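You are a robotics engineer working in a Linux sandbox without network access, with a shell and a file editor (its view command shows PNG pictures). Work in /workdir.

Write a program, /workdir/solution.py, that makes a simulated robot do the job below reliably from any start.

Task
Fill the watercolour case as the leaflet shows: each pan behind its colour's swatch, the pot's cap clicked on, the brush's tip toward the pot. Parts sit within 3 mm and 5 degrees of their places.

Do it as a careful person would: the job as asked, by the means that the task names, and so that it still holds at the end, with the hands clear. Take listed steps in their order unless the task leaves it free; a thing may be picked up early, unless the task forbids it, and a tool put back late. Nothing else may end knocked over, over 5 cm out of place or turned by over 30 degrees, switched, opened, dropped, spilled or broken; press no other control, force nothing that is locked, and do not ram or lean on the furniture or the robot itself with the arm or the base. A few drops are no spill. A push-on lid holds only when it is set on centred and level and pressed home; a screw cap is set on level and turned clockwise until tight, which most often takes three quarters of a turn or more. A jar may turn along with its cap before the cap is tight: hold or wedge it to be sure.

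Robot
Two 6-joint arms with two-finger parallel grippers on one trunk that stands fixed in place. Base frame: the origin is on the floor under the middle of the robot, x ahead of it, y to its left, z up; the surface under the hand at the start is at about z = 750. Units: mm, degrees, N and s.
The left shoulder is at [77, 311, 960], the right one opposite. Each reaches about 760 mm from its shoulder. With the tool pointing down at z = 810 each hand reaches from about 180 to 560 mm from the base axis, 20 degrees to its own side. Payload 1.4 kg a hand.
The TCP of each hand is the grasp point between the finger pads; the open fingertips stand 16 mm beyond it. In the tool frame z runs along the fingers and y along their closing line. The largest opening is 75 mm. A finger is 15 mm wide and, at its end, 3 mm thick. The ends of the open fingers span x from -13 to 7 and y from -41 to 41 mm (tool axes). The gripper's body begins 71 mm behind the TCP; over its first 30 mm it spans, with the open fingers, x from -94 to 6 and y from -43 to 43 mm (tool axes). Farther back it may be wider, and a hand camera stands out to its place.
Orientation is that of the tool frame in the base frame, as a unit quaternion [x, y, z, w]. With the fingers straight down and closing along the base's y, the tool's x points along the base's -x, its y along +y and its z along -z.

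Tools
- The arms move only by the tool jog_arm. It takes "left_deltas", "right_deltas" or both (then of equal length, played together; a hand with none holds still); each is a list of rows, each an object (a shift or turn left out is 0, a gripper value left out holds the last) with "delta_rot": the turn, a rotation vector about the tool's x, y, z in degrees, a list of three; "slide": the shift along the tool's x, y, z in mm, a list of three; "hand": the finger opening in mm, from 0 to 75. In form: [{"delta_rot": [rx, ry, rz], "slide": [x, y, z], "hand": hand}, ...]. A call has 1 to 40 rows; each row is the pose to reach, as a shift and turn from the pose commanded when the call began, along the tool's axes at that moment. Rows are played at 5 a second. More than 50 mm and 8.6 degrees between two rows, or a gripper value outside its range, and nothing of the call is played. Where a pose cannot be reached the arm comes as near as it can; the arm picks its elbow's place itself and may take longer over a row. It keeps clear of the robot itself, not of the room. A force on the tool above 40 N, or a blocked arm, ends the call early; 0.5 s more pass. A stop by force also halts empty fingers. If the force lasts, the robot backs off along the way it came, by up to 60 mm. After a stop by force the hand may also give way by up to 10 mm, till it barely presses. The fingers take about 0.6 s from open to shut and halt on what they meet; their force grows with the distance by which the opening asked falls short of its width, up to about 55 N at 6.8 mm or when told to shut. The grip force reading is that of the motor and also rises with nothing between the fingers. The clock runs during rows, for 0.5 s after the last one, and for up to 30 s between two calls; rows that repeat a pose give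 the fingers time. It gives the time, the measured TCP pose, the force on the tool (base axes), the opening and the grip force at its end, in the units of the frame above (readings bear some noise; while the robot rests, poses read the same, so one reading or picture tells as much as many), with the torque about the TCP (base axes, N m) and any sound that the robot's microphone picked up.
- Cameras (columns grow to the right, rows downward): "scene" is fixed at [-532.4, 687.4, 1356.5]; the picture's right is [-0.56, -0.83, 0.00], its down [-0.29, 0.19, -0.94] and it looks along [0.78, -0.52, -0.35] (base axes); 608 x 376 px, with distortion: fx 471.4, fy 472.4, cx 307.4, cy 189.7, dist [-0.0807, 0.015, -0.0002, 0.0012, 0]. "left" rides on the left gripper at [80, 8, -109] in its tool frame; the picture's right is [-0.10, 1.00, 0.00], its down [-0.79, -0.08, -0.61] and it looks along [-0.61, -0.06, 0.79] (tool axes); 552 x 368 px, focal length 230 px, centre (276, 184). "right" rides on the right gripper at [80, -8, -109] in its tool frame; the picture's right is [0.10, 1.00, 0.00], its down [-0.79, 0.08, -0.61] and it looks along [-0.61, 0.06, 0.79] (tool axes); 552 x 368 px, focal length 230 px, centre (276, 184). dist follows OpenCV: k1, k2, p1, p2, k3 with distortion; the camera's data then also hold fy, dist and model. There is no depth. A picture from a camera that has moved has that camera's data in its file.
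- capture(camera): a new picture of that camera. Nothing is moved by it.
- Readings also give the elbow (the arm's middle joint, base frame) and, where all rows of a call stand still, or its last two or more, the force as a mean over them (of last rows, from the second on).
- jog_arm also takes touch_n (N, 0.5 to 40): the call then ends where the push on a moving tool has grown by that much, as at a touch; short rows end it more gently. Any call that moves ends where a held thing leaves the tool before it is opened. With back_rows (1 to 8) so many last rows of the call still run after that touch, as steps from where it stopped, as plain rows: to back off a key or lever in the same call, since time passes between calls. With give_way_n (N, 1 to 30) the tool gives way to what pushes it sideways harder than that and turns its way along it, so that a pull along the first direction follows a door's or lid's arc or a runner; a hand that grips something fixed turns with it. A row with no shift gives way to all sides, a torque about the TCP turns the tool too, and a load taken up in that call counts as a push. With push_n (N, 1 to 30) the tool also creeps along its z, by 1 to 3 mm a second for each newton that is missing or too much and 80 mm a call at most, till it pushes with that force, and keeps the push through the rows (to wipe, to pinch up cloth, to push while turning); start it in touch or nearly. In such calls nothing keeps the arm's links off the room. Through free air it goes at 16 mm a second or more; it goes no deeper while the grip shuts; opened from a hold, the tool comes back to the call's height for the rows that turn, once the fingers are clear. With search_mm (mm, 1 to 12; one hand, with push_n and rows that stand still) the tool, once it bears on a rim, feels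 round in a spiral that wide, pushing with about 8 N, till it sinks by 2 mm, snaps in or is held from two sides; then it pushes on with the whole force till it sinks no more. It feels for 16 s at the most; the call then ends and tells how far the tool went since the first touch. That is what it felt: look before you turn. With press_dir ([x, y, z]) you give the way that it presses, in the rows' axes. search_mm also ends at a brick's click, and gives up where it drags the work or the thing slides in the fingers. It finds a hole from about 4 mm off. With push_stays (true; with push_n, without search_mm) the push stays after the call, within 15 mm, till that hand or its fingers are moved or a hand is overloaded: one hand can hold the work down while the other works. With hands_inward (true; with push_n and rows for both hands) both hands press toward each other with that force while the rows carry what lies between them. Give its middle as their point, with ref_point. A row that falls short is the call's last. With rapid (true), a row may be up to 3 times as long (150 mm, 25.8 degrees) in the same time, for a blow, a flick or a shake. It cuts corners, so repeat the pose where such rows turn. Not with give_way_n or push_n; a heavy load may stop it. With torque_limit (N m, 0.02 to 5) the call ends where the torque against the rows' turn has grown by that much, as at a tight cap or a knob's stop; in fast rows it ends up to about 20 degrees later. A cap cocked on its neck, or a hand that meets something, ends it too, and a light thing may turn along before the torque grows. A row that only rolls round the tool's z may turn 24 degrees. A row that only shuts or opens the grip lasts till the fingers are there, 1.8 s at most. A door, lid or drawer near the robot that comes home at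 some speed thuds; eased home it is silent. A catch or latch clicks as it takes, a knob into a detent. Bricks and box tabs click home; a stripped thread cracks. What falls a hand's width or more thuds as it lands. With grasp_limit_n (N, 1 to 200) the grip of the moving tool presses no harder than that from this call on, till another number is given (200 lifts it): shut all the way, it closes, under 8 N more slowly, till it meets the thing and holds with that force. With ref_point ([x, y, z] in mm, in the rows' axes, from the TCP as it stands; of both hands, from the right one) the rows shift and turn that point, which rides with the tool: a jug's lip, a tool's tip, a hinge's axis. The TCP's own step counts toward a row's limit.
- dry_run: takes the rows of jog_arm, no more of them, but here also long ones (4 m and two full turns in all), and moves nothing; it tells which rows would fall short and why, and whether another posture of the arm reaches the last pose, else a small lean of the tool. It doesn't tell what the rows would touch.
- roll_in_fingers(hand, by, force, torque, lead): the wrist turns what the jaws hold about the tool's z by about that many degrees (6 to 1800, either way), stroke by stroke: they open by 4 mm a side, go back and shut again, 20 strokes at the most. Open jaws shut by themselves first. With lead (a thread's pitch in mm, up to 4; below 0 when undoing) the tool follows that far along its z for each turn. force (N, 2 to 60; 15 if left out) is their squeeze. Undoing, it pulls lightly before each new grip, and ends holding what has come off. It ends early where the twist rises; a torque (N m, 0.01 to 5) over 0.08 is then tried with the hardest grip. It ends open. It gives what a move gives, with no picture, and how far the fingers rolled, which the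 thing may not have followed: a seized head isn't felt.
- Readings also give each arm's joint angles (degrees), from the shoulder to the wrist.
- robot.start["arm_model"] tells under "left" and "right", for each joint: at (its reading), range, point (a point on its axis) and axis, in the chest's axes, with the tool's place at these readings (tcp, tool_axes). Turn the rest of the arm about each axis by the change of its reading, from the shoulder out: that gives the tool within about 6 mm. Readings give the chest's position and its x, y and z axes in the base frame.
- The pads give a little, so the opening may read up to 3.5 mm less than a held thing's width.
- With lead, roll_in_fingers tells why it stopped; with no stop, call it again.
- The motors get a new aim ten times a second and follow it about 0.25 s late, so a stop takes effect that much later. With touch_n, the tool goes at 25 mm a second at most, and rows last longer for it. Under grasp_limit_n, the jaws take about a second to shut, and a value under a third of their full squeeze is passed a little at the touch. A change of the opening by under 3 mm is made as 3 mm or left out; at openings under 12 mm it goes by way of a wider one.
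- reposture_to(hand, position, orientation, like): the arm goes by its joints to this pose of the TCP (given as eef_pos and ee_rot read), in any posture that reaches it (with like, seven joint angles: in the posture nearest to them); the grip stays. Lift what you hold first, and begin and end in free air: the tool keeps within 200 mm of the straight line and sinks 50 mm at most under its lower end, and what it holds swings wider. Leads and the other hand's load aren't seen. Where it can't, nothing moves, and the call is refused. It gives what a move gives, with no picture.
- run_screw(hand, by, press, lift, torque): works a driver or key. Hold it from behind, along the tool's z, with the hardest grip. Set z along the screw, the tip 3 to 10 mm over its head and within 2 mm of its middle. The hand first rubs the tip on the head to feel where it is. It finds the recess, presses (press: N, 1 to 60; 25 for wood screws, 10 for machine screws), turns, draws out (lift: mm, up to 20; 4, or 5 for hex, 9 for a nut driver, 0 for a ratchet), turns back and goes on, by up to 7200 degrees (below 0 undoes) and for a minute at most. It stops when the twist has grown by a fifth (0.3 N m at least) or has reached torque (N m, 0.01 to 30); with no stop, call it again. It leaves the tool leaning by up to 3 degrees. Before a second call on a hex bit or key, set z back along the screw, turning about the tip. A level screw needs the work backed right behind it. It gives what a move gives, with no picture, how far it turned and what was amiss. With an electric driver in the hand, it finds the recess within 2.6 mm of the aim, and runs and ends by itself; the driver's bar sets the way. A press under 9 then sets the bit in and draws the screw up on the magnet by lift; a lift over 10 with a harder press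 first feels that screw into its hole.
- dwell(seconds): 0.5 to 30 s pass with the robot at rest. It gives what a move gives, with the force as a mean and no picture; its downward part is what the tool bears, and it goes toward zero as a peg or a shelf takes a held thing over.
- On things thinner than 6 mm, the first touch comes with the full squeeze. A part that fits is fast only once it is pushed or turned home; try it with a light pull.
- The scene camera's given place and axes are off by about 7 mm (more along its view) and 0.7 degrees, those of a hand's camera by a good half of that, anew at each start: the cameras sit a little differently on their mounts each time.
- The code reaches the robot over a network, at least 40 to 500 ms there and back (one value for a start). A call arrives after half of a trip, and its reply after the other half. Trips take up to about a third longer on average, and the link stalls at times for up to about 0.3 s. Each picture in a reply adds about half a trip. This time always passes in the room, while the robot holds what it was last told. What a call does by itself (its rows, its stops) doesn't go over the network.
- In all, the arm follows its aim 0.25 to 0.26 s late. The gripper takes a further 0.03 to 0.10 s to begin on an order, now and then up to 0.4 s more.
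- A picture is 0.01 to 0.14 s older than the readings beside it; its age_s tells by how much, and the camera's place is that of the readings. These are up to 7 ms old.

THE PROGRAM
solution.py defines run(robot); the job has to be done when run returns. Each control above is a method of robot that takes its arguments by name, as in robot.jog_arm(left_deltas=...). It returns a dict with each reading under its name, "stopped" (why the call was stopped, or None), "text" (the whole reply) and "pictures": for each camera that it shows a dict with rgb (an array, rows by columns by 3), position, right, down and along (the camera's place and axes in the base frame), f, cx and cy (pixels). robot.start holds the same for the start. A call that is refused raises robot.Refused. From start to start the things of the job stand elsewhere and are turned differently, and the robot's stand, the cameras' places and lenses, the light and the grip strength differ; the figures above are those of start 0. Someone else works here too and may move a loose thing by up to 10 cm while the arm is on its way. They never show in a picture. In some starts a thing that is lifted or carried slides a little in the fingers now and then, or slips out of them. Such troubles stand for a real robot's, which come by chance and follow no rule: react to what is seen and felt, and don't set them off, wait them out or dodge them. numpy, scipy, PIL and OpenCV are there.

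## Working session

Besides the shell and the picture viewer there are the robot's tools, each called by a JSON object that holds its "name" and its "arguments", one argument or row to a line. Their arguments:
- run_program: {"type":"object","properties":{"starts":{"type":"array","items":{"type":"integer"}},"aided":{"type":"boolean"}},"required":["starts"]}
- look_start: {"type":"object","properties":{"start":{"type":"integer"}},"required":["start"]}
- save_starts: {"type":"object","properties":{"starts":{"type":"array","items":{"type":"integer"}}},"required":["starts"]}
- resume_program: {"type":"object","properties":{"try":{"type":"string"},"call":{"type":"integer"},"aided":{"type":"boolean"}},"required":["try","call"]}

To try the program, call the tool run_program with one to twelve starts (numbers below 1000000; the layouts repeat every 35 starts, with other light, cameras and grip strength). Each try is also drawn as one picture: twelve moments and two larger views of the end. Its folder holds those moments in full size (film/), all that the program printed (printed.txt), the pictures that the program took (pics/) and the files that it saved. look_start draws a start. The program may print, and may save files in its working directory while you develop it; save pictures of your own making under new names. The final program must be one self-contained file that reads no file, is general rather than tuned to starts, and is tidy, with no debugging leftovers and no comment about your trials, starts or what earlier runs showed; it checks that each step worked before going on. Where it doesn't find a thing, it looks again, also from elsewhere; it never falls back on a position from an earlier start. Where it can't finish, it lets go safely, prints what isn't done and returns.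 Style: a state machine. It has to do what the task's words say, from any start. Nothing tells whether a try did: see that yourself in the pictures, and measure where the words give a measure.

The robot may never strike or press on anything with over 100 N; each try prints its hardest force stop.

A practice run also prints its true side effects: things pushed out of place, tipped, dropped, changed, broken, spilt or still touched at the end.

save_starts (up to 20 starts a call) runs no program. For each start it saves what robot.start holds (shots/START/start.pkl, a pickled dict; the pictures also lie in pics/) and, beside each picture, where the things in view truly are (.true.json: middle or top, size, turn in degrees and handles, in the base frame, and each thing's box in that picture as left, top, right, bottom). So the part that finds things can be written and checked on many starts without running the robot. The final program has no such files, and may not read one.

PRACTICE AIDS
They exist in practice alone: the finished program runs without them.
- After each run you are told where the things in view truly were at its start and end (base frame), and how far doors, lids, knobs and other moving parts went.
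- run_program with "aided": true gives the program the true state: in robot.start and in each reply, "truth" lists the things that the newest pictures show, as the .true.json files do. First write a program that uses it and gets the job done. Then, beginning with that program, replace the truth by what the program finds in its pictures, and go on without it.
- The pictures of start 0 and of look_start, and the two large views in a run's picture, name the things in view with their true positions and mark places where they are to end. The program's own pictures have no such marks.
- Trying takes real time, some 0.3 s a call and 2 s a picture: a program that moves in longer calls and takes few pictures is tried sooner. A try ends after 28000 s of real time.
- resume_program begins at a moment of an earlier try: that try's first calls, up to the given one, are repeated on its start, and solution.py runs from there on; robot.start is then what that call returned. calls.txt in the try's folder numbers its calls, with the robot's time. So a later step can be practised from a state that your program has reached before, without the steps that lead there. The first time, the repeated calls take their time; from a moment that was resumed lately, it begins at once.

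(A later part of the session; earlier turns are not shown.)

```bash
cd /workdir && cat src/c_models.py src/d_arm.py
```

```text
# ---------------------------------------------------------------- the hand

FINGERTIP = np.array([1.3, 0, 15.5])      # middle of the fingers' ends, in the tool's frame
FINGER_BACK = ((2.75, 15.5), (5.16, 1.5), (7.86, -12.5), (12.2, -22.5), (20.5, -42.5))   # (thickness, z)
FINGER_FLARE = ((-3.4, 15.7), (-23.4, -3.1), (-43.4, -27.0), (-58.4, -43.6))             # (x, z)
FINGER_FRONT = 6.1


def finger_face(z):
    return 0.05 * (15.5 - z) - 0.29


def finger_solids(side):
    sections = [[(FINGER_FRONT, finger_face(z), z), (FINGER_FRONT, back, z),
                 (flare, finger_face(z), z), (flare, finger_face(z) + 3, z)]
                for z, back, flare in ((15.5, 2.75, -3.4), (-12.5, 7.9, -31.3), (-44, 21, -58.4), (-56, 21, -58.4))]
    return [Solid(np.array(a + b) * (1, side, 1), spacing)
            for a, b, spacing in zip(sections, sections[1:], (4, 8, 12))]


FINGERS = {side: finger_solids(side) for side in (1, -1)}
PALM = box((-94, 6), (-44, 44), (-101, -56), 12)
CAMERA_BODY = box((55, 105), (-30, 30), (-135, -95), 12)


def hand_solids(opening):
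    fingers = [(pose(Y * side * opening / 2), solid) for side in (1, -1) for solid in FINGERS[side]]
    return fingers + [(np.eye(4), PALM)]


def hand_points(opening):
    return np.vstack([apply(T, solid.skin) for T, solid in hand_solids(opening)] + [CAMERA_BODY.skin])


def finger_edges(view, eye):
    edges, opening = [], view.opening
    for side in (1, -1):
        back = [(FINGER_FRONT, side * (opening / 2 + t), z) for t, z in FINGER_BACK]
        flare = [(x, side * (opening / 2 + finger_face(z)), z) for x, z in FINGER_FLARE]
        edges += [line(a, b, 6, side * Y, BRIGHTER) for a, b in zip(back, back[1:])]
        edges += [line(a, b, 6, -side * Y, BRIGHTER) for a, b in zip(flare, flare[1:])]
        end = np.array(back[0]) - side * Y * 1.4
        edges.append(line(end - 0.4 * Y, end + 0.4 * Y, 3, Z, BRIGHTER))
    return np.vstack(edges)


def camera_mount(side):
    along = unit((-0.6095, -0.0598 * side, 0.7905))
    down = unit(np.cross(along, (-0.0977 * side, 0.9952, 0)))
    return pose((80, 8 * side, -108.8), np.transpose([np.cross(down, along), down, along]))


# ---------------------------------------------------------------- the case

MAT, TABLE = -8.6, -18.6                  # heights in the case's frame
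PAINTS = {                                # in the leaflet's order: back row, then front row, from the left
    "yellow": (238, 226, 70), "beige": (214, 188, 138), "orange": (240, 142, 62), "red": (220, 55, 52),
    "pink": (238, 130, 190), "purple": (122, 58, 165), "blue": (75, 100, 205), "teal": (70, 188, 188),
    "green": (98, 166, 72), "brown": (128, 84, 66), "grey": (135, 146, 160), "black": (55, 55, 58)}
SWATCHES = {name: np.array([-7.7 if i < 6 else -77.6, 113.08 - 32.06 * (i % 6), 0]) for i, name in enumerate(PAINTS)}
SWATCH_HUES = {"yellow": (56, 9, 0.35), "red": (0, 10, 0.5), "pink": (328, 16, 0.2), "purple": (278, 20, 0.3),
               "blue": (228, 16, 0.3), "teal": (178, 22, 0.25), "green": (103, 25, 0.25)}   # hue, spread, saturation
POCKET_FROM_SWATCH = X * 31.65
RING = np.array([25.7, -101.2, 0])
BRUSH_SEAT = np.array([70, -8.5, 17.4])
GROUND = [box((-127, 300), (-500, 500), (TABLE, MAT), 1000), box((-600, 600), (-900, 900), (TABLE - 50, TABLE), 1000)]
WHITE, WOOD = np.array([225, 225, 220]), np.array([185, 135, 85])
CASE_X, CASE_Y, FRAME_WIDTH, FRAME_TOP = 91.95, 140.1, 5.7, 5.55
SWATCH_EDGES = np.vstack([rectangle(SWATCHES[name], 5.22, 12.9, 3.5, WHITE - paint) for name, paint in PAINTS.items()])
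CASE_FLOOR = box((-CASE_X, CASE_X), (-CASE_Y, CASE_Y), (MAT, 0), 100)
CASE_FRAME = (
    [box((s * CASE_X, s * (CASE_X - FRAME_WIDTH)), (-CASE_Y, CASE_Y), (0, FRAME_TOP), 100) for s in (1, -1)]
    + [box((-CASE_X, CASE_X), (s * CASE_Y, s * (CASE_Y - FRAME_WIDTH)), (0, FRAME_TOP), 100) for s in (1, -1)])
CASE_FITTINGS = (
    [box((x - 24, x + 24), (-65, 131), (0, 5), 100) for x in (24, -46)]
    + [drum(24.1, 10, *RING[:2]), drum(27, 8, -44, -102)]
    + [box((58, 82), (y - 3, y + 3), (0, 22)) for y in (49, -41)]
    + [box((62, 78), (y - 2, y + 2), (0, 21)) for y in (89, -106)])


def case_edges(eye):
    edges = [SWATCH_EDGES, circle(RING + 10 * Z, 24.1, DARKER, weight=0.6, sure=False)]
    for out, depth, half in ((X, CASE_X, CASE_Y), (-X, CASE_X, CASE_Y), (Y, CASE_Y, CASE_X), (-Y, CASE_Y, CASE_X)):
        inner, along = depth - FRAME_WIDTH, np.cross(Z, out) * (half - 8)
        shade = (-1, -0.8, -0.5)
        strips = [(depth, FRAME_TOP, -Z, shade) if eye @ out > depth else (depth, FRAME_TOP, out, (-1, 0, 1))]
        if eye @ out < inner:
            strips += [(inner, 0, -out, BRIGHTER), (inner, FRAME_TOP, -Z, shade)]
        else:
            strips += [(inner, FRAME_TOP, -out, WHITE - WOOD)]
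        for reach, height, outward, change in strips:
            middle = reach * out + height * Z
            edges.append(line(middle - along, middle + along, 30, outward, change, 0.4))
    return np.vstack(edges)


def swatch_spots(view):
    """Names and pixels of the patches that have a swatch's hue."""
    hue, saturation, value = cv2.split(cv2.cvtColor(view.image / 255, cv2.COLOR_RGB2HSV))
    spots = []
    for name, (middle, spread, least) in SWATCH_HUES.items():
        mask = (np.abs((hue - middle + 180) % 360 - 180) < spread) & (saturation > least) & (value > 0.2)
        _, _, stats, centres = cv2.connectedComponentsWithStats(mask.astype(np.uint8))
        steep = view.rays(centres[1:])[:, 2] < -0.35 if len(centres) > 1 else []
        patches = sorted((k + 1 for k in np.flatnonzero(steep)), key=lambda k: -stats[k, 4])
        spots += [(name, centres[k]) for k in patches[:5] if stats[k, 4] >= 10]
    return spots


def guess_case(view):
    """A rough pose of the case from the pattern of its swatches, or None."""
    spots = swatch_spots(view)
    if len(spots) < 4:
        return None
    names, pixels = np.array([s[0] for s in spots]), np.array([s[1] for s in spots])
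    model = np.array([SWATCHES[name] for name in names])
    rays = view.rays(pixels)
    seen, printed = (rays[:, :2] / -rays[:, 2:]) @ (1, 1j), model[:, :2] @ (1, 1j)
    best, most = None, 2.8
    for a, b in itertools.combinations(range(len(spots)), 2):
        scale = (printed[a] - printed[b]) / (seen[a] - seen[b] + 1e-9)
        if 40 < abs(scale) < 450:
            misses = np.abs(printed[a] + scale * (seen - seen[a]) - printed)
            score = sum(max(0, 1 - misses[names == name].min() / 25) for name in set(names))
            if score > most:
                best, most = (scale, printed[a] - scale * seen[a], misses), score
    if best is None:
        return None
    scale, foot, misses = best
    used = [k for k in range(len(spots)) if misses[k] < 25 and misses[k] == misses[names == names[k]].min()]
    eye = pose(view.camera[:3, 3])
    first = turn(-Z * np.angle(scale) / RAD) @ pose((-foot.real, -foot.imag, -abs(scale)))

    def errors(x):
        return np.r_[(view.project(apply(eye @ twist(x) @ first, model[used])) - pixels[used]).ravel(), x[3:5] / 3]

    return eye @ twist(least_squares(errors, np.zeros(6), loss="cauchy", f_scale=2, max_nfev=40).x) @ first


# ---------------------------------------------------------------- the parts

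def grip_at(point, pitch, yaw=0):
    """The tool's pose in a part's frame, with the fingers' ends at `point`."""
    return pose(point) @ turn(Z * yaw) @ leaning(pitch) @ pose(-FINGERTIP)


def flat_regions(view):
    smooth = cv2.GaussianBlur(view.image, (0, 0), 0.7)
    slope = np.sqrt((cv2.Sobel(smooth, -1, 1, 0) ** 2 + cv2.Sobel(smooth, -1, 0, 1) ** 2).sum(axis=2)) / 8
    return [slope < limit for limit in (3, 6, 12)]


class Pan:
    """Origin in the middle of its bottom, x along its length."""
    width, height, face = 27, 18, 18
    lengths, widths = (29, 46), (17, 32)
    rim, lies_at, squeeze, least_quality = 5, (0,), 20, 0.88
    symmetries, spin = [np.eye(4), turn(Z * 180)], np.zeros(3)
    solid = box((-20, 20), (-13.5, 13.5), (0, 18))
    paint_edges = rectangle(Z * 18, 19, 12.5, 1.5, BRIGHTER, rim=1)
    seated_edges = rectangle(Z * 18, 19, 12.5, 3, BRIGHTER, rim=1, play=0.5)
    regions = staticmethod(flat_regions)

    def edges(self, view, eye):
        return self.paint_edges

    def seeds(self, outline):
        return [outline]

    def grips(self):
        return [(grip_at(Z * 11.8, pitch), pitch / 10) for pitch in (6, 12, 18, 24, 29, 34)]


class Pot:
    """Origin in the middle of its bottom."""
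    width, height, face = 40, 43, 43
    lengths, widths = (25, 42), (22, 38)
    rim, lies_at, squeeze, least_quality = 10, (0,), 25, 0.88
    symmetries, spin = [turn(Z * yaw) for yaw in range(0, 360, 15)], Z
    solid = drum(20, 43)

    def regions(self, view):
        grey = view.image.mean(axis=2)
        closed = cv2.morphologyEx(grey, cv2.MORPH_CLOSE, np.ones((51, 51), np.uint8))
        return [grey < share * closed for share in (0.45, 0.65)]

    def edges(self, view, eye):
        return np.vstack([circle(Z * 43, 15.6, BRIGHTER, count=72, rim=1.8),
                          circle(Z * 0, 20, BRIGHTER, facing=eye, weight=0.4, sure=False),
                          flanks(eye, (20, 3), (20, 32), 10, ANY, weight=0.7, sure=False)])

    def seeds(self, outline):
        return [outline]

    def grips(self):
        return [(grip_at(Z * 24, pitch), pitch / 10) for pitch in (6, 12, 18, 24, 29, 34)]


class Cap:
    """Origin in the middle of its open underside."""
    width, height, face = 43, 14, 9
    lengths, widths = (40, 85), (36, 52)
    rim, lies_at, squeeze, least_quality = 10, (0,), 25, 0.88
    symmetries, spin = Pot.symmetries, Z
    solid = drum(21.5, 14)
    off_blue = (1, 0.3, -0.9)

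    def regions(self, view):
        red, _, blue = cv2.split(view.image)
        return [blue > share * red + 8 for share in (1.15, 1.5)]

    def edges(self, view, eye):
        top, below_chamfer = (circle(Z * z, radius, self.off_blue, count=72) for radius, z in ((19.8, 14), (21.2, 12.5)))
        outward = (eye - below_chamfer[:, :3]) * below_chamfer[:, 6:9]
        side_shows, chamfer_shows = outward.sum(axis=1) > 0, outward.sum(axis=1) + eye[2] - 12.5 > 0
        return np.vstack([top[~chamfer_shows], below_chamfer[chamfer_shows & ~side_shows],
                          circle(Z * 0, 21.2, self.off_blue, facing=eye, count=72),
                          flanks(eye, (21.2, 1), (21.2, 12), 5, self.off_blue)])

    def seeds(self, outline):
        return [outline]

    def grips(self):
        return [(grip_at(Z * (2.5 + 4.8 * np.sin(pitch * RAD)), pitch), pitch / 10)
                for pitch in (6, 12, 18, 24, 29, 34)]


class Brush:
    """Origin in the middle of its axis, x toward its tip."""
    width, height, face = 10, 5, 0
    lengths, widths = (110, 160), (7, 28)
    rim, lies_at, squeeze, least_quality = 9, (5.6, 18), 40, 0.7
    stands = [box((x - 3, x + 3), (-12, 12), (-18, 4.5)) for x in (-57.5, 32.5)]
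    symmetries, spin = [turn(X * roll) for roll in range(-56, 57, 8)], X
    solid = box((-93.5, 93.5), (-5, 5), (-5, 5))
    off_red = (-0.6, 1, -0.3)
    lying = turn(Y * 90)

    def regions(self, view):
        red, green, blue = cv2.split(view.image)
        return [(0.6 * red + 0.3 * blue - green > least) & (red > blue) for least in (0, 15)]

    def edges(self, view, eye):
        eye = apply(inverse(self.lying), eye)
        return moved(self.lying, np.vstack([
            flanks(eye, (3, -93), (5, -71.5), 6, self.off_red, play=0.4),
            flanks(eye, (5, -71.5), (5, 40), 22, self.off_red, 0.7, play=0.4),
            flanks(eye, (6.3, 70), (5, 80), 3, BRIGHTER),
            flanks(eye, (5, 80), (0.5, 93), 4, BRIGHTER),
            circle(Z * -93.5, 3, self.off_red, facing=eye * np.sign(eye[2] + 93.5), outward=-Z, count=16),
            circle(Z * 41, 5, self.off_red, facing=eye, outward=Z, count=20),
            circle(Z * 63, 5, DARKER, facing=eye, outward=Z, count=20)]))

    def seeds(self, outline):
        return [outline @ turn(Z * yaw) @ pose(X * 26) for yaw in (0, 180)]

    def grips(self):
        return [(grip_at((x, 0, -4), pitch, yaw), pitch / 20 + abs(x) / 60 + yaw / 360)
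                for x in (-70, -33, -10, 12) for pitch in (4, 14, 24, 30) for yaw in (0, 180)]


PAN, POT, CAP, BRUSH = Pan(), Pot(), Cap(), Brush()


def alike(shape, T, other):
    """Of the poses in which a part looks as it does at T, the one that is turned least from another."""
    T = max((T @ S for S in shape.symmetries), key=lambda T: np.trace(T[:3, :3].T @ other[:3, :3]))
    return T @ turn(untwist(inverse(T) @ other)[3:] * shape.spin)


def locate(views, shape, guess, slack, **options):
    result = fit(views, shape.edges, guess, slack, **options)
    return result._replace(pose=alike(shape, result.pose, guess))


def outlines(view, shape, height):
    """Poses of the patches in a picture that are about as large as the shape's face at that height."""
    halo = np.array([(1, 0), (-1, 0), (0, 1), (0, -1)]) * (1.5 if shape is PAN else 0.3)
    found = []
    for mask in shape.regions(view):
        contours, family = cv2.findContours(mask.astype(np.uint8), cv2.RETR_CCOMP, cv2.CHAIN_APPROX_NONE)
        for k, contour in enumerate(contours):
            if family[0, k, 3] >= 0 or not 30 < len(contour) < 900:
                continue
            hull = cv2.convexHull(contour)
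            pixels = (hull + halo).reshape(-1, 2)
            if cv2.contourArea(contour) < 0.6 * cv2.contourArea(hull) or view.rays(pixels)[:, 2].max() > -0.25:
                continue
            (x, y), (a, b), angle = cv2.minAreaRect(view.on_plane(pixels, height)[:, :2].astype(np.float32))
            T = pose((x, y, height - shape.face), rotation(Z * (angle if a > b else angle + 90)))
            if (shape.lengths[0] < max(a, b) < shape.lengths[1] and shape.widths[0] < min(a, b) < shape.widths[1]
                    and all(distance(T, other) > 2.5 for other in found)):
                found.append(T)
    return found


# ---------------------------------------------------------------- an arm

class Trouble(Exception):
    """A step did not go as planned."""


class Arm:
    """An arm's motion in the world's frame. Its readings are off, so it carries a model
    of their errors (joint offsets and a shift of its base), fitted to sightings of the case."""

    JOINTS = [0, 1, 3, 4, 5, 6]
    STRAIGHTEST_ELBOW = 22
    ERROR_SPREAD = np.array([6, 3, 3, 3, 3, 3, 25, 25, 25])
    SIGHTING_SPREAD = np.array([0.8, 0.8, 0.8, 0.2, 0.2, 0.2])

    def __init__(self, robot, name):
        self.robot, self.name, self.side = robot, name, 1 if name == "left" else -1
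        model = robot.start["arm_model"][name]
        chest = pose(robot.start["chest position"], np.transpose(robot.start["chest axes"]))
        self.zero, self.limits, points, axes = (np.array(model[key], float)[self.JOINTS]
                                                for key in ("at", "range", "point", "axis"))
        self.limits[2, 0] = self.STRAIGHTEST_ELBOW
        self.points, self.axes = apply(chest, points), unit(axes @ chest[:3, :3].T)
        self.tool_at_zero = twist(untwist(chest @ pose(model["tcp"], np.transpose(model["tool_axes"]))))
        self.mount = camera_mount(self.side)
        self.error, self.trim, self.sightings = np.zeros(9), np.eye(4), []
        self.parked, self.measured, self.gripping = True, False, False
        self.take_readings(robot.start)

    def chain(self, joints):
        """The tool's pose at these joint angles, and its Jacobian."""
        T, points, axes = np.eye(4), [], []
        for point, axis, angle in zip(self.points, self.axes, joints - self.zero):
            points.append(T[:3, :3] @ point + T[:3, 3])
            axes.append(T[:3, :3] @ axis)
            R = rotation(axis * angle)
            T = T @ pose(point - R @ point, R)
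        T = T @ self.tool_at_zero
        return T, np.vstack([np.cross(axes, T[:3, 3] - points).T * RAD, np.transpose(axes)])

    def invert(self, T, joints):
        weights, last = np.array([1, 1, 1, 4, 4, 4]), np.inf
        for _ in range(40):
            reached, jacobian = self.chain(joints)
            miss, A = gap(reached, T) * weights, jacobian * weights[:, None]
            size = np.linalg.norm(miss)
            if size < 0.02 or abs(last - size) < 0.002 * size:
                break
            step = np.linalg.solve(A.T @ A + 0.02 * np.eye(6), A.T @ miss)
            joints, last = joints + step * min(1, 25 / np.abs(step).max()), size
            joints[2] = max(joints[2], self.STRAIGHTEST_ELBOW - 5)
        return joints, size < 0.3

    def predict(self, joints):
        return pose(self.error[6:]) @ self.chain(joints + self.error[:6])[0]

    @property
    def tool(self):
        return self.trim @ self.predict(self.joints)

    @property
    def practised(self):
        return len(self.sightings) >= 3

    def solve(self, T):
        """The joint readings for a pose of the tool, and how many degrees they have to spare."""
        T = pose(-self.error[6:]) @ T
        if np.linalg.norm(apply(T, (-44, 0, -180)) - self.points[1]) > 620:
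            return self.joints, -np.inf
        joints, reached = self.invert(T, np.array([20, 50, 70, 50, 90, 0.0]))
        joints = joints - self.error[:6]
        spare = np.minimum(joints - self.limits[:, 0], self.limits[:, 1] - joints)
        spare[2] /= 3
        return joints, spare.min() if reached else -np.inf

    def sighted(self, tool, exact):
        """Takes in where the tool was seen to be."""
        if exact:
            self.sightings = [(joints, T) for joints, T in self.sightings if np.abs(joints - self.joints).max() > 4]
            self.sightings.append((self.joints, tool))
            for _ in range(3):
                rows, misses = [np.diag(1 / self.ERROR_SPREAD)], [-self.error / self.ERROR_SPREAD]
                for joints, T in self.sightings:
                    jacobian = np.c_[self.chain(joints + self.error[:6])[1], np.eye(6, 3)]
                    rows.append(jacobian / self.SIGHTING_SPREAD[:, None])
                    misses.append(gap(self.predict(joints), T) / self.SIGHTING_SPREAD)
                self.error = self.error + np.linalg.lstsq(np.vstack(rows), np.concatenate(misses), rcond=None)[0]
        self.trim = tool @ inverse(self.predict(self.joints))

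    def take_readings(self, reply):
        name = self.name
        self.reading = pose(reply[name + "_eef_pos"], Rotation.from_quat(reply[name + "_ee_rot"]).as_matrix())
        self.joints = self.invert(self.reading, np.array(reply[name + "_joint angles"], float)[self.JOINTS])[0]
        self.opening = reply[name + "_grip_width"]

    def jog(self, rows, **options):
        try:
            reply = self.robot.jog_arm(**{self.name + "_deltas": rows}, **options)
        except self.robot.Refused as refusal:
            raise Trouble(refusal) from None
        self.take_readings(reply)
        if reply["stopped"] and "touch_n" not in options:
            raise Trouble(reply["stopped"])
        return reply

    def follow(self, stops, pace, opening=None):
        """Goes through poses given as the arm reads them, by at most `pace` a row."""
        poses = [self.reading]
        for stop in stops:
            last, step = poses[-1], untwist(inverse(poses[-1]) @ stop)
            count = 1 + int(max(np.linalg.norm(step[:3]) / pace, np.linalg.norm(step[3:]) / 7))
            poses += [last @ twist(step * (k + 1) / count) for k in range(count)]
        poses += poses[-1:] * 2
        hand = {} if opening is None else {"hand": float(opening)}
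        for first in range(0, len(poses) - 1, 24):
            steps = [untwist(inverse(poses[first]) @ T) for T in poses[first + 1:first + 25]]
            self.jog([{"slide": step[:3].tolist(), "delta_rot": step[3:].tolist(), **hand} for step in steps])

    def joints_for(self, T):
        joints, spare = self.solve(inverse(self.trim) @ T)
        if spare < -1:
            raise Trouble("out of reach")
        return joints

    def move(self, T, pace=10, opening=None):
        """A short, straight move."""
        self.follow([self.chain(self.joints_for(T))[0]], pace, opening)

    def lift(self, height, pace=10):
        """Goes straight up, as far as the arm reaches."""
        for share in (1, 0.7, 0.4):
            if self.solve(inverse(self.trim) @ raised(self.tool, share * height))[1] > -1:
                return self.move(raised(self.tool, share * height), pace)
        self.move(self.tool @ pose(-Z * height), pace)

    def travel(self, T, headroom, pace, opening=None):
        """A long move. `headroom` tells by how much a pose on the way has to be raised."""
        self.trim, self.parked = np.eye(4), False
        start, joints = self.tool, self.joints_for(T)
        count = 2 + int(max(distance(start, T) / 20, np.abs(joints - self.joints).max() / 5))
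        shares = np.linspace(0, 1, count)
        route = [self.joints + share * (joints - self.joints) for share in shares]
        poses = [self.predict(joints) for joints in route]
        rises = np.array([start[2, 3] + share * (T[2, 3] - start[2, 3]) - P[2, 3] for share, P in zip(shares, poses)])
        extra = np.pad([headroom(raised(P, rise)) for P, rise in zip(poses, rises)], 1)
        rises += np.max([extra[:-2], extra[1:-1], extra[2:]], axis=0)
        stops = [raised(self.chain(joints)[0], rise) for joints, rise in zip(route, rises)]
        self.follow(stops + [self.chain(joints)[0]], pace, opening)

    def touch_down(self, depth):
        """Goes down until the hand or its load meets something."""
        steps = np.linspace(0, depth, 21)[1:, None] * -self.tool[2, :3]
        self.jog([{"slide": step.tolist()} for step in steps], touch_n=8)

    def push_down(self, force):
        """Presses straight down; tells whether something clicked."""
        reply = self.jog([{"slide": [0, 0, 0]}] * 15, push_n=force, press_dir=(-self.tool[2, :3]).tolist())
        return "click" in reply["text"].lower()

    def open(self, opening):
        self.gripping = False
        self.jog([{"hand": float(opening)}] * 2)

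    def shut(self, force):
        self.gripping = True
        self.jog([{"hand": 0.0}] * 3, grasp_limit_n=force)

    def capture(self):
        return View(self.robot.capture(camera=self.name)["pictures"][self.name], self.tool, self.mount, self.opening)

    def measure_mount(self):
        """Finds where the camera sits on the hand, from the fingers' outlines."""
        views = []
        for opening in (14, 40, 75):
            self.open(opening)
            views.append(self.capture())
        tool = views[0].tool
        for view in views:
            view.tool = tool
        result = fit(views, finger_edges, tool, (4, 4, 4, 0.3, 0.3, 0.3), reaches=(20, 14, 8, 4, 3, 2),
                     screens=lambda view: [])
        if result.quality > 0.5:
            self.mount, self.measured = inverse(result.pose) @ tool @ self.mount, True
```

```bash
cd /workdir && cat src/e_world.py src/f_job.py
```

```text
# ---------------------------------------------------------------- what is known of the scene

Place = namedtuple("Place", "name shape seat")
PLACES = [Place(name + " pan", PAN, pose(SWATCHES[name] + POCKET_FROM_SWATCH)) for name in PAINTS] + [
    Place("water pot", POT, pose(RING)),
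    Place("pot cap", CAP, pose(RING + Z * 36)),
    Place("brush", BRUSH, pose(BRUSH_SEAT, rotation(Z * -90)))]
POT_PLACE, CAP_PLACE = PLACES[-3:-1]

LYING = (10, 10, 0.6, 0.3, 0.3, 10)       # slack of a part that lies on a known level
SEATED = (2, 2, 0.2, 0.3, 0.3, 3)         # ... in its place
UPRIGHT = (10, 10, 10, 0.5, 0.5, 10)      # ... on any level
ASKEW = (5, 5, 5, 12, 12, 10)             # ... anyhow
IN_HAND = (1.2, 0.5, 1.2, 1, 1.2, 1)           # ... between the fingers, along the tool's axes
SLIPPED = (8, 0.7, 8, 1.5, 10, 1.5)


class Thing:
    def __init__(self, shape, T):
        self.shape, self.pose = shape, T
        self.place = None                 # where it is seated
        self.colours = []


def paint_colour(view, T):
    """A pan's paint as a share of its white rim's brightness; None if no even paint shows."""
    grid = apply(T, list(itertools.product(np.linspace(-14, 14, 9), np.linspace(-8, 8, 5), [18])))
    grid = grid[view.shows(grid, view.hand(), 0)]
    if len(grid) < 10:
        return None
    paint = view.sample(view.project(grid)[None])[0]
    across = [(x, side * y, 18) for x in np.linspace(-16, 16, 9) for side in (1, -1) for y in np.linspace(11.5, 14, 6)]
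    rim = view.sample(view.project(apply(T, across)).reshape(-1, 6, 2)).max(axis=1)
    white = np.percentile(rim.mean(axis=1), 70)
    middle = np.median(paint, axis=0)
    even = np.percentile(np.abs(paint - middle).max(axis=1), 90) < 0.15 * white
    return middle / white if even else None


def colour_costs(colours):
    """How badly a pan's colour samples go with each paint. Glare adds white to a sample."""
    paints, costs = np.array(list(PAINTS.values())) / 225, []
    for colour in colours:
        glare = np.linspace(0, 0.8, 17)[:, None, None]
        misses = colour - (paints + glare * (1 - paints))
        brightness = misses.mean(axis=2)
        hue = np.square(misses - brightness[..., None]).sum(axis=2)
        costs.append(np.log1p((hue / 0.06 ** 2 + (brightness / 0.12) ** 2 + 4 * glare[..., 0]).min(axis=0) / 2))
    return np.mean(costs, axis=0)


class World:
    def __init__(self):
        self.case = None
        self.things = []
        self.stands = []
        self.held, self.hold = None, None     # the part in the fingers, and its pose in the tool's frame

    def height(self, level):
        return self.case[2, 3] + level

    def over_case(self, T, margin=0):
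        x, y, _ = apply(inverse(self.case), T[:3, 3])
        return abs(x) < CASE_X + margin and abs(y) < CASE_Y + margin

    def seated(self, place):
        return next((thing for thing in self.things if thing.place is place), None)

    def parts(self, skip=None):
        return [(thing.pose, thing.shape.solid) for thing in self.things if thing not in (skip, self.held)]

    def obstacles(self, skip=None):
        fixed = GROUND + [CASE_FLOOR] + CASE_FRAME + CASE_FITTINGS
        return [(self.case, solid) for solid in fixed] + self.stands + self.parts(skip)

    def screens(self, thing):
        """What may hide a part from a camera."""
        return lambda view: view.hand() + self.parts(thing)

    def spare_pose(self, thing, place):
        """A free spot for a part on the table before the case, where both arms reach."""
        x = min(400, apply(self.case, CASE_FLOOR.corners)[:, 0].min() - 80)
        poses = [pose((x - back, y, self.height(TABLE + thing.shape.lies_at[0])), place.seat[:3, :3])
                 for back in (0, 50) for y in (0, 70, -70, 140, -140)]
        return max(poses, key=lambda T: min([35] + [solid.clearance(apply(inverse(P) @ T, thing.shape.solid.skin)).min()
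                                                    for P, solid in self.parts(thing)]))

    def clearance(self, tool, opening, skip):
        points = apply(tool, hand_points(opening))
        points = points[points[:, 2] < self.height(70)]
        return min(solid.clearance(apply(inverse(T), points)).min() for T, solid in self.obstacles(skip))

    def headroom(self, tool):
        """By how much the hand and its load have to rise to pass over all things."""
        if self.case is None:
            return 0
        points, rise = apply(tool, hand_points(45)), 0
        if self.held:
            points = np.vstack([points, apply(tool @ self.hold, self.held.shape.solid.skin)])
        for T, solid in self.obstacles():
            local, top = apply(inverse(T), points)[:, :2], apply(T, solid.corners)[:, 2].max()
            low, high = solid.corners[:, :2].min(axis=0) - 10, solid.corners[:, :2].max(axis=0) + 10
            rise = (top + 6 - points[((local > low) & (local < high)).all(axis=1), 2]).max(initial=rise)
        return rise

    def fit_case(self, view, guess, slack):
        shift = guess @ inverse(guess if self.case is None else self.case)
        seated = [thing for thing in self.things if thing.place and thing.shape is PAN]
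        screens = [(guess, solid) for solid in CASE_FITTINGS] + [(shift @ T, solid) for T, solid in self.parts()]
        if self.held:
            screens.append((view.tool @ self.hold, self.held.shape.solid))

        def edges(view, eye):
            return np.vstack([case_edges(eye)] + [moved(inverse(self.case) @ thing.pose, PAN.seated_edges)
                                                  for thing in seated])

        return fit([view], edges, guess, slack, 12, (5, 4, 3, 2, 1.5), view.tool, lambda view: view.hand() + screens)

    def track_case(self, view):
        """Fits the case near where it is expected."""
        results = []
        for depth, roll in ((0, 0), (3, 0), (-3, 0), (0, 1), (0, -1)):
            nudge = view.camera @ twist((0, 0, depth, 0, 0, roll)) @ inverse(view.camera)
            results.append(self.fit_case(view, nudge @ self.case, (2.5, 2.5, 2.5, 0.6, 0.6, 0.6)))
            if not 0 < results[-1].quality < 0.8:
                break
        return max(results, key=lambda result: result.quality)

    def seek_case(self, view):
        """Fits the case wherever its colours show, be they swatches or seated pans."""
        guess = guess_case(view)
        if guess is None or tilt(guess) > 15:
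            return None
        return max((self.fit_case(view, guess @ pose(shift), (30, 30, 30, 5, 5, 5))
                    for shift in (np.zeros(3), -POCKET_FROM_SWATCH - PAN.height * Z)), key=lambda result: result.quality)

    def anchor(self, arm, view):
        """Corrects the view's and the arm's pose by the case; tells whether enough of it shows."""
        result = self.track_case(view) if arm.practised else None
        if result is None or result.quality < 0.66:
            result = self.seek_case(view)
            if result is None or result.quality < 0.66 or result.support < 0.2:
                return False
            if self.case is None:
                self.case = levelled(result.pose)
            elif arm.practised and (np.abs(gap(self.case, result.pose))[[0, 1, 5]] > (8, 8, 2.5)).any():
                self.shift_case(levelled(result.pose, self.height(0)))
        elif result.support < 0.1:
            return False
        view.tool = self.case @ inverse(result.pose) @ view.tool
        arm.sighted(view.tool, exact=result.support > 0.3)
        return True

    def shift_case(self, case):
        for thing in self.things:
            if thing.place:
                thing.pose = case @ inverse(self.case) @ thing.pose
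        self.case = case

    def settle(self, view, shape, guess, search=0):
        """Fits a loose part: on the mat or the table if its size agrees with that, else anyhow."""
        free = locate([view], shape, guess, UPRIGHT, search=search)
        if free.quality < 0.3:
            return free
        if not self.over_case(free.pose, 5):
            heights = np.array([self.height(level + lift) for level in (MAT, TABLE) for lift in shape.lies_at])
            height = heights[np.abs(heights - free.pose[2, 3]).argmin()]
            face = view.project(apply(free.pose, Z * shape.face))[None]
            guess = levelled(pose(view.on_plane(face, height + shape.face)[0], free.pose[:3, :3]), height)
            level = locate([view], shape, guess, LYING, reaches=(3, 2, 1.5))
            if level.quality > max(0.7, free.quality - 0.15):
                return level
        return locate([view], shape, free.pose, ASKEW)

    def notice(self, view, shapes=(PAN, POT, CAP, BRUSH), anywhere=False):
        """Takes in the loose parts that a picture shows: upright ones beside the case, or all."""
        for shape in shapes:
            level = MAT + shape.lies_at[-1]
            seeds = [seed for height in (level, level + 20)[:1 + anywhere]
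                     for outline in outlines(view, shape, self.height(height + shape.face))
                     if distance(outline, view.camera) < 380 and (anywhere or not self.over_case(outline))
                     for seed in shape.seeds(outline)]
            results = [self.settle(view, shape, seed) for seed in seeds]
            taken = []
            for result in sorted(results, key=lambda result: -result.support):
                lying = tilt(result.pose) < 2 and result.pose[2, 3] < self.height(level + 3)
                if (result.quality > shape.least_quality and result.support > 0.6 and (lying or anywhere)
                        and all(distance(result.pose, T) > 18 for T in taken)):
                    taken.append(result.pose)
                    self.record(view, shape, result.pose)

    def record(self, view, shape, T):
        colour = paint_colour(view, T) if shape is PAN else None
        if shape is PAN and colour is None:
            return
        thing = next((t for t in self.things if t.shape is shape and distance(t.pose, T) < 18), None)
        if thing is None:
            thing = Thing(shape, T)
            self.things.append(thing)
        if not thing.place:
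            thing.pose = alike(shape, T, thing.pose)
            thing.colours.append(colour)
        if shape is BRUSH and T[2, 3] > self.height(MAT + 12) and not self.over_case(T) and not self.stands:
            self.stands = [(T, solid) for solid in BRUSH.stands]

    def thing_for(self, place):
        """The loose part that belongs in a place, if it is known."""
        loose = [thing for thing in self.things if thing.shape is place.shape and not thing.place]
        if place.shape is not PAN or not loose:
            return max(loose, key=lambda thing: len(thing.colours), default=None)
        empty = [k for k in range(len(PAINTS)) if not self.seated(PLACES[k])]
        costs = np.transpose([colour_costs(thing.colours)[empty] for thing in loose])
        _, choices = linear_sum_assignment(np.c_[costs, np.full((len(empty),) * 2, 2.5)])
        choice = choices[[PLACES[k].name for k in empty].index(place.name)]
        return loose[choice] if choice < len(loose) else None


# ---------------------------------------------------------------- the job

class State(enum.Enum):
    SURVEY = enum.auto()      # calibrate the arms, find the case and the parts
    CHOOSE = enum.auto()      # take up the leaflet's next step
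    SEARCH = enum.auto()      # look for a part whose place is not known
    PLAN = enum.auto()        # choose arm, grip and destination
    PICK = enum.auto()
    PUT = enum.auto()
    CHECK = enum.auto()       # see where the part has come to lie
    PRESS = enum.auto()       # click the cap on
    REVIEW = enum.auto()      # see that all parts still sit in their places
    RECOVER = enum.auto()
    FINISH = enum.auto()
    DONE = enum.auto()


Plan = namedtuple("Plan", "cost arm grip pick_stance opening put_stance spare")

HOVER = 27                    # height of a carried part above the case's floor
BACK_OFF = pose(-Z * 45)
MOST_TRIES, MOST_TROUBLES, MOST_REVIEWS = 9, 30, 3


class Job:
    def __init__(self, robot):
        self.arms = [Arm(robot, "left"), Arm(robot, "right")]
        self.world = World()
        self.place = self.thing = self.way = self.first_hold = None
        self.last_seen = {}
        self.tries, self.troubles, self.reviews = Counter(), 0, 0

    def run(self):
        state = State.SURVEY
        while state is not State.DONE:
            state = self.step(state)
        missing = [place.name for place in PLACES if not self.world.seated(place)]
        print("Not done: " + ", ".join(missing) if missing else "The case is filled.")

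    def step(self, state):
        try:
            return getattr(self, state.name.lower())()
        except Trouble as trouble:
            print(f"{state.name.lower()}: {trouble}")
            self.troubles += 1
            if state is State.FINISH:
                return State.DONE
            return State.RECOVER if self.troubles < MOST_TROUBLES else State.FINISH

    # ---- looking and moving

    def look(self):
        view = self.arm.capture()
        view.anchored = self.world.anchor(self.arm, view)
        return view

    def travel(self, T, opening=None):
        held = self.world.held
        self.arm.travel(T, self.world.headroom, 25 if held else 45, None if held else opening)

    def park(self):
        arm = self.arm
        if not arm.parked:
            self.travel(pose(arm.points[0] * (X + Y) + (230, arm.side * 90, 950)) @ leaning(0))
            arm.parked = True

    def use(self, arm):
        if arm is not self.arm:
            self.park()
            self.arm = arm

    def nearest_arm(self, point):
        return min(self.arms, key=lambda arm: np.linalg.norm(arm.points[1] - point))

    def aim(self, point, away, bearing):
        """Points the hand at a spot, from that far and about that way. Tells whether it could."""
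        for swing, pitch in sorted(itertools.product((0, -20, 20, -40, 40), (10, 18, 26, 34, 42)),
                                   key=lambda option: abs(option[0]) + option[1]):
            T = pose(point) @ turn(Z * (bearing + swing)) @ leaning(pitch) @ pose(-Z * away)
            if self.arm.solve(T)[1] > 3:
                self.travel(T, 75)
                return True
        return False

    def find_case(self):
        """Looks about until the case shows. Tells whether it did."""
        arm = self.arm
        spots = [(x, arm.side * y, 760) for x, y in ((500, 20), (480, 180), (400, 0), (580, 120), (460, -120))]
        for spot in ([] if self.world.case is None else [self.world.case[:3, 3]]) + spots:
            if self.aim(spot, 160, -arm.side * 15):
                if not arm.measured:
                    arm.measure_mount()
                if arm.measured and self.look().anchored:
                    return True
        return False

    # ---- finding things

    def survey(self):
        for arm in self.arms:
            self.use(arm)
            if not self.find_case():
                print("the case is not to be seen")
                return State.FINISH
            for x, y, away, bearing in ((-30, 60, 110, -45), (-20, 90, 100, 10), (-45, 240, 150, -35),
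                                        (-40, 270, 130, 35), (70, 250, 120, 0)):
                if self.aim(apply(self.world.case, (x, arm.side * y, 0)), away, arm.side * bearing):
                    view = self.look()
                    if view.anchored or arm.practised:
                        self.world.notice(view)
        return State.CHOOSE

    def choose(self):
        world = self.world
        for place in PLACES:
            ready = place is not CAP_PLACE or world.seated(POT_PLACE)
            if ready and not world.seated(place) and self.tries[place.name] < MOST_TRIES:
                self.place, self.thing = place, world.thing_for(place)
                self.tries[place.name] += 1
                return State.PLAN if self.thing else State.SEARCH
        return State.REVIEW

    def lose(self, T):
        """Forgets the part, which is to be sought around a pose."""
        self.last_seen[self.place.name] = T[:3, 3] * (X + Y) + Z * self.world.height(0)
        self.world.things.remove(self.thing)

    def search(self):
        world, name = self.world, self.place.name
        spots = [apply(world.case, (x, y, 0)) for y in (300, 150, 0, -150, -300) for x in (-110, 60)]
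        if name in self.last_seen:
            last = self.last_seen[name]
            spots = [last, last] + sorted(spots, key=lambda spot: np.linalg.norm(spot - last))
        for count, spot in enumerate(spots, self.tries[name]):
            self.use(self.nearest_arm(spot))
            if self.aim(spot, 125, self.arm.side * (25 if count % 2 else -25)):
                view = self.look()
                world.notice(view)
                if not world.thing_for(self.place):
                    world.notice(view, [self.place.shape], anywhere=True)
                if world.thing_for(self.place):
                    return State.CHOOSE
        self.tries[name] += 2
        return State.CHOOSE

    # ---- planning

    def destination(self, spare=None):
        """The part's pose in its place, unless a spare one is given."""
        world = self.world
        if spare is not None:
            return spare
        if self.place is CAP_PLACE:
            return raised(levelled(world.seated(POT_PLACE).pose, world.height(0)), self.place.seat[2, 3])
        return world.case @ self.place.seat

    def stance(self, arm, T, grip, opening):
        """The cost and the turn of the part at pose T with which an arm best has that grip on it."""
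        options = []
        for stance in self.thing.shape.symmetries:
            tool = T @ stance @ grip
            spare = arm.solve(tool)[1]
            if spare > 2:
                spare = min(spare, arm.solve(raised(tool, max(15, self.world.height(HOVER) - T[2, 3])))[1],
                            arm.solve(tool @ BACK_OFF)[1])
            if spare > 2:
                room = self.world.clearance(tool, opening, self.thing)
                if room > -1.5:
                    lean = 180 - tilt(tool)
                    options.append((max(0, 9 - spare) / 4 + max(0, 3 - room) / 2 + lean / 60, stance))
        return min(options, key=lambda option: option[0], default=None)

    def best_plan(self, spare=None):
        thing, plans = self.thing, []
        for arm, (grip, cost) in itertools.product(self.arms, thing.shape.grips()):
            put = self.stance(arm, self.destination(spare), grip, thing.shape.width)
            for play in (14, 8, 3) if put else ():
                pick = self.stance(arm, thing.pose, grip, thing.shape.width + play)
                if pick:
                    total = cost + pick[0] + put[0] + (14 - play) / 8
                    plans.append(Plan(total, arm, grip, pick[1], thing.shape.width + play, put[1], spare))
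        return min(plans, key=lambda plan: plan.cost, default=None)

    def plan(self):
        self.way = self.best_plan() or self.best_plan(self.world.spare_pose(self.thing, self.place))
        if self.way is None:
            print(f"no way to take the {self.place.name}")
            self.lose(self.thing.pose)
            self.tries[self.place.name] += 2
            return State.CHOOSE
        return State.PICK

    # ---- picking

    def grasp_pose(self):
        return self.thing.pose @ self.way.pick_stance @ self.way.grip

    def relocate(self, view):
        """Measures the part where it was last seen. Tells whether it is still there."""
        result = self.world.settle(view, self.thing.shape, self.thing.pose, search=12)
        if result.quality < 0.6 or result.support < 0.3:
            self.lose(self.thing.pose)
            return False
        self.thing.pose = result.pose
        return True

    def pick(self):
        thing, plan, world = self.thing, self.way, self.world
        self.use(plan.arm)
        arm = self.arm
        self.travel(self.grasp_pose() @ BACK_OFF, max(plan.opening, 50))
        view = self.look()
        world.notice(view)
        if (not self.relocate(view) or world.thing_for(self.place) is not thing
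                or world.clearance(self.grasp_pose(), plan.opening, thing) < -3):
            return State.CHOOSE
        arm.move(self.grasp_pose() @ pose(-Z * 16), 20, plan.opening)
        for gain in (1, 0.7, 0.7, 0):
            if not self.relocate(self.look()):
                raise Trouble("the part has gone")
            miss = untwist(inverse(arm.tool) @ self.grasp_pose())
            if not gain or (np.abs(miss) < (2, 1.5, 1.5, 2, 3, 2)).all():
                break
            arm.move(arm.tool @ twist(gain * miss))
        arm.shut(thing.shape.squeeze)
        if not self.grips(thing):
            raise Trouble("the fingers did not close on the part")
        world.held, world.hold = thing, inverse(arm.tool) @ thing.pose @ plan.pick_stance
        world.hold[1, 3] = 0
        self.first_hold = world.hold
        self.measure_hold(self.look())
        arm.lift(max(15, world.height(HOVER) - thing.pose[2, 3]))
        return State.PUT

    def grips(self, thing):
        return abs(self.arm.opening - thing.shape.width + 1) < 4

    def measure_hold(self, view):
        """Measures how the part sits in the fingers, in which it may slide and swing."""
        world, shape, results = self.world, self.thing.shape, []
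        screens = View.hand if shape is BRUSH else lambda view: []
        for swing, slack, search in [(0, IN_HAND, 0)] + [(swing, SLIPPED, 25) for swing in (0, 10, -10, 20, -20)]:
            guess = view.tool @ turn(Y * swing) @ self.first_hold
            results.append(locate([view], shape, guess, slack, search=search, pivot=view.tool, screens=screens))
            if results[-1].quality > 0.8:
                break
        best = max(results, key=lambda result: result.quality)
        if best.quality < 0.5:
            raise Trouble("the part does not show between the fingers")
        world.hold = inverse(view.tool) @ best.pose
        if distance(world.hold, self.first_hold) > 2.5:
            self.first_hold = world.hold

    # ---- putting

    def miss(self, goal):
        """How the held part is seen to be off a pose."""
        view = self.look()
        if not view.anchored and self.way.spare is None:
            raise Trouble("the case is not where it was")
        self.measure_hold(view)
        return gap(goal, self.arm.tool @ self.world.hold)

    def steer(self, goal, tolerance, rounds):
        """Moves the held part to a pose by sight. Tells whether it got there."""
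        target = goal
        for _ in range(rounds):
            self.arm.move(target @ inverse(self.world.hold), 8)
            miss = self.miss(goal)
            if (np.abs(miss) < tolerance).all():
                return True
            target = nudged(goal, miss * np.where(np.abs(miss) < np.divide(tolerance, 2), 1, 0.3))
        return False

    def put(self):
        world, arm, shape, spare = self.world, self.arm, self.thing.shape, self.way.spare
        goal, case = self.destination(spare) @ self.way.put_stance, world.case
        above = raised(goal, max(shape.rim + 10, world.height(HOVER) - goal[2, 3]))
        self.travel(above @ inverse(world.hold))
        self.miss(above)
        if world.case is not case:
            return State.RECOVER
        for _ in range(4):
            if spare is None:
                self.steer(raised(goal, shape.rim + 3), (0.7, 0.7, 2.4, 2, 2, 1.2), 5)
            if self.steer(raised(goal, 0.8), (2.5, 2.5, 2, 4, 4, 3), 2):
                break
        else:
            raise Trouble("the part does not go in")
        self.thing.pose = arm.tool @ world.hold @ inverse(self.way.put_stance)
        self.let_go()
        return State.CHECK

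    def let_go(self):
        arm, shape = self.arm, self.thing.shape
        self.world.held = None
        arm.open(arm.opening + (3.2 if shape is PAN else 7))
        arm.lift(18, 6)
        arm.move(arm.tool @ pose(-Z * 20), 20, max(50, shape.width + 20))

    def sits(self, thing, place, views):
        """Measures a part, first as if it sat in its place, then anyhow. Tells whether it sits there."""
        seat, screens = alike(thing.shape, self.world.case @ place.seat, thing.pose), self.world.screens(thing)
        for guess, slack, least in ((seat, SEATED, 0.75), (thing.pose, ASKEW, 0.6)):
            result = locate(views, thing.shape, guess, slack, search=8, screens=screens)
            if result.quality > least:
                thing.pose = result.pose
                if (np.abs(gap(seat, alike(thing.shape, result.pose, seat))) < (2, 2, 1.8, 3, 3, 3.5)).all():
                    return True
        return False

    def check(self):
        thing, views = self.thing, [self.look()]
        if self.way.spare is not None:
            self.relocate(views[0])
            return State.CHOOSE
        if self.place is CAP_PLACE:
            return State.PRESS
        for bearing in (-35, 15, None):
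            if views and self.sits(thing, self.place, views):
                thing.place = self.place
                break
            if bearing and self.aim(thing.pose[:3, 3], 70, self.arm.side * bearing):
                views = [view for view in views + [self.look()] if view.anchored]
        return State.CHOOSE

    def press(self):
        arm, cap = self.arm, self.thing
        if not self.relocate(self.look()):
            return State.CHOOSE
        top = apply(cap.pose, Z * CAP.height)
        tool = pose(top, arm.tool[:3, :3]) @ pose((-FINGER_FRONT, 0, -FINGERTIP[2]))
        arm.move(raised(tool, 15), 15, 0)
        self.look()
        arm.move(raised(tool, 3))
        self.look()
        clicked = any(arm.push_down(force) for force in (12, 20, 30))
        self.look()
        arm.lift(20)
        arm.move(arm.tool @ pose(-Z * 20), 20, 60)
        if self.sits(cap, self.place, [self.look()]) or clicked:
            cap.place = self.place
        return State.CHOOSE

    # ---- ending

    def review(self):
        return State.FINISH

    def recover(self):
        arm, world = self.arm, self.world
        if world.held and not self.grips(world.held):
            self.lose(arm.tool @ world.hold)
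            world.held = None
        if not world.held and arm.gripping:
            arm.open(min(75, arm.opening + 4))
        arm.lift(30)
        if not all(arm.measured for arm in self.arms):
            return State.SURVEY
        if not world.held:
            return State.CHOOSE
        self.tries[self.place.name] += 1
        self.find_case()
        grip = inverse(world.hold)
        for spare in (None, world.spare_pose(self.thing, self.place))[self.tries[self.place.name] % 3 == 0:]:
            put = self.stance(arm, self.destination(spare), grip, self.thing.shape.width)
            if put and self.tries[self.place.name] <= MOST_TRIES + 3:
                self.way = self.way._replace(grip=grip, put_stance=put[1], spare=spare)
                return State.PUT
        self.set_down()
        return State.CHOOSE

    def set_down(self):
        """Lowers the held part on to the free spot that it came from, and lets go."""
        self.travel(raised(self.thing.pose, 30) @ self.way.pick_stance @ inverse(self.world.hold))
        self.arm.touch_down(34)
        self.let_go()

    def finish(self):
        if self.world.held:
            self.set_down()
        self.park()
        return State.DONE


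def run(robot):
    Job(robot).run()
```

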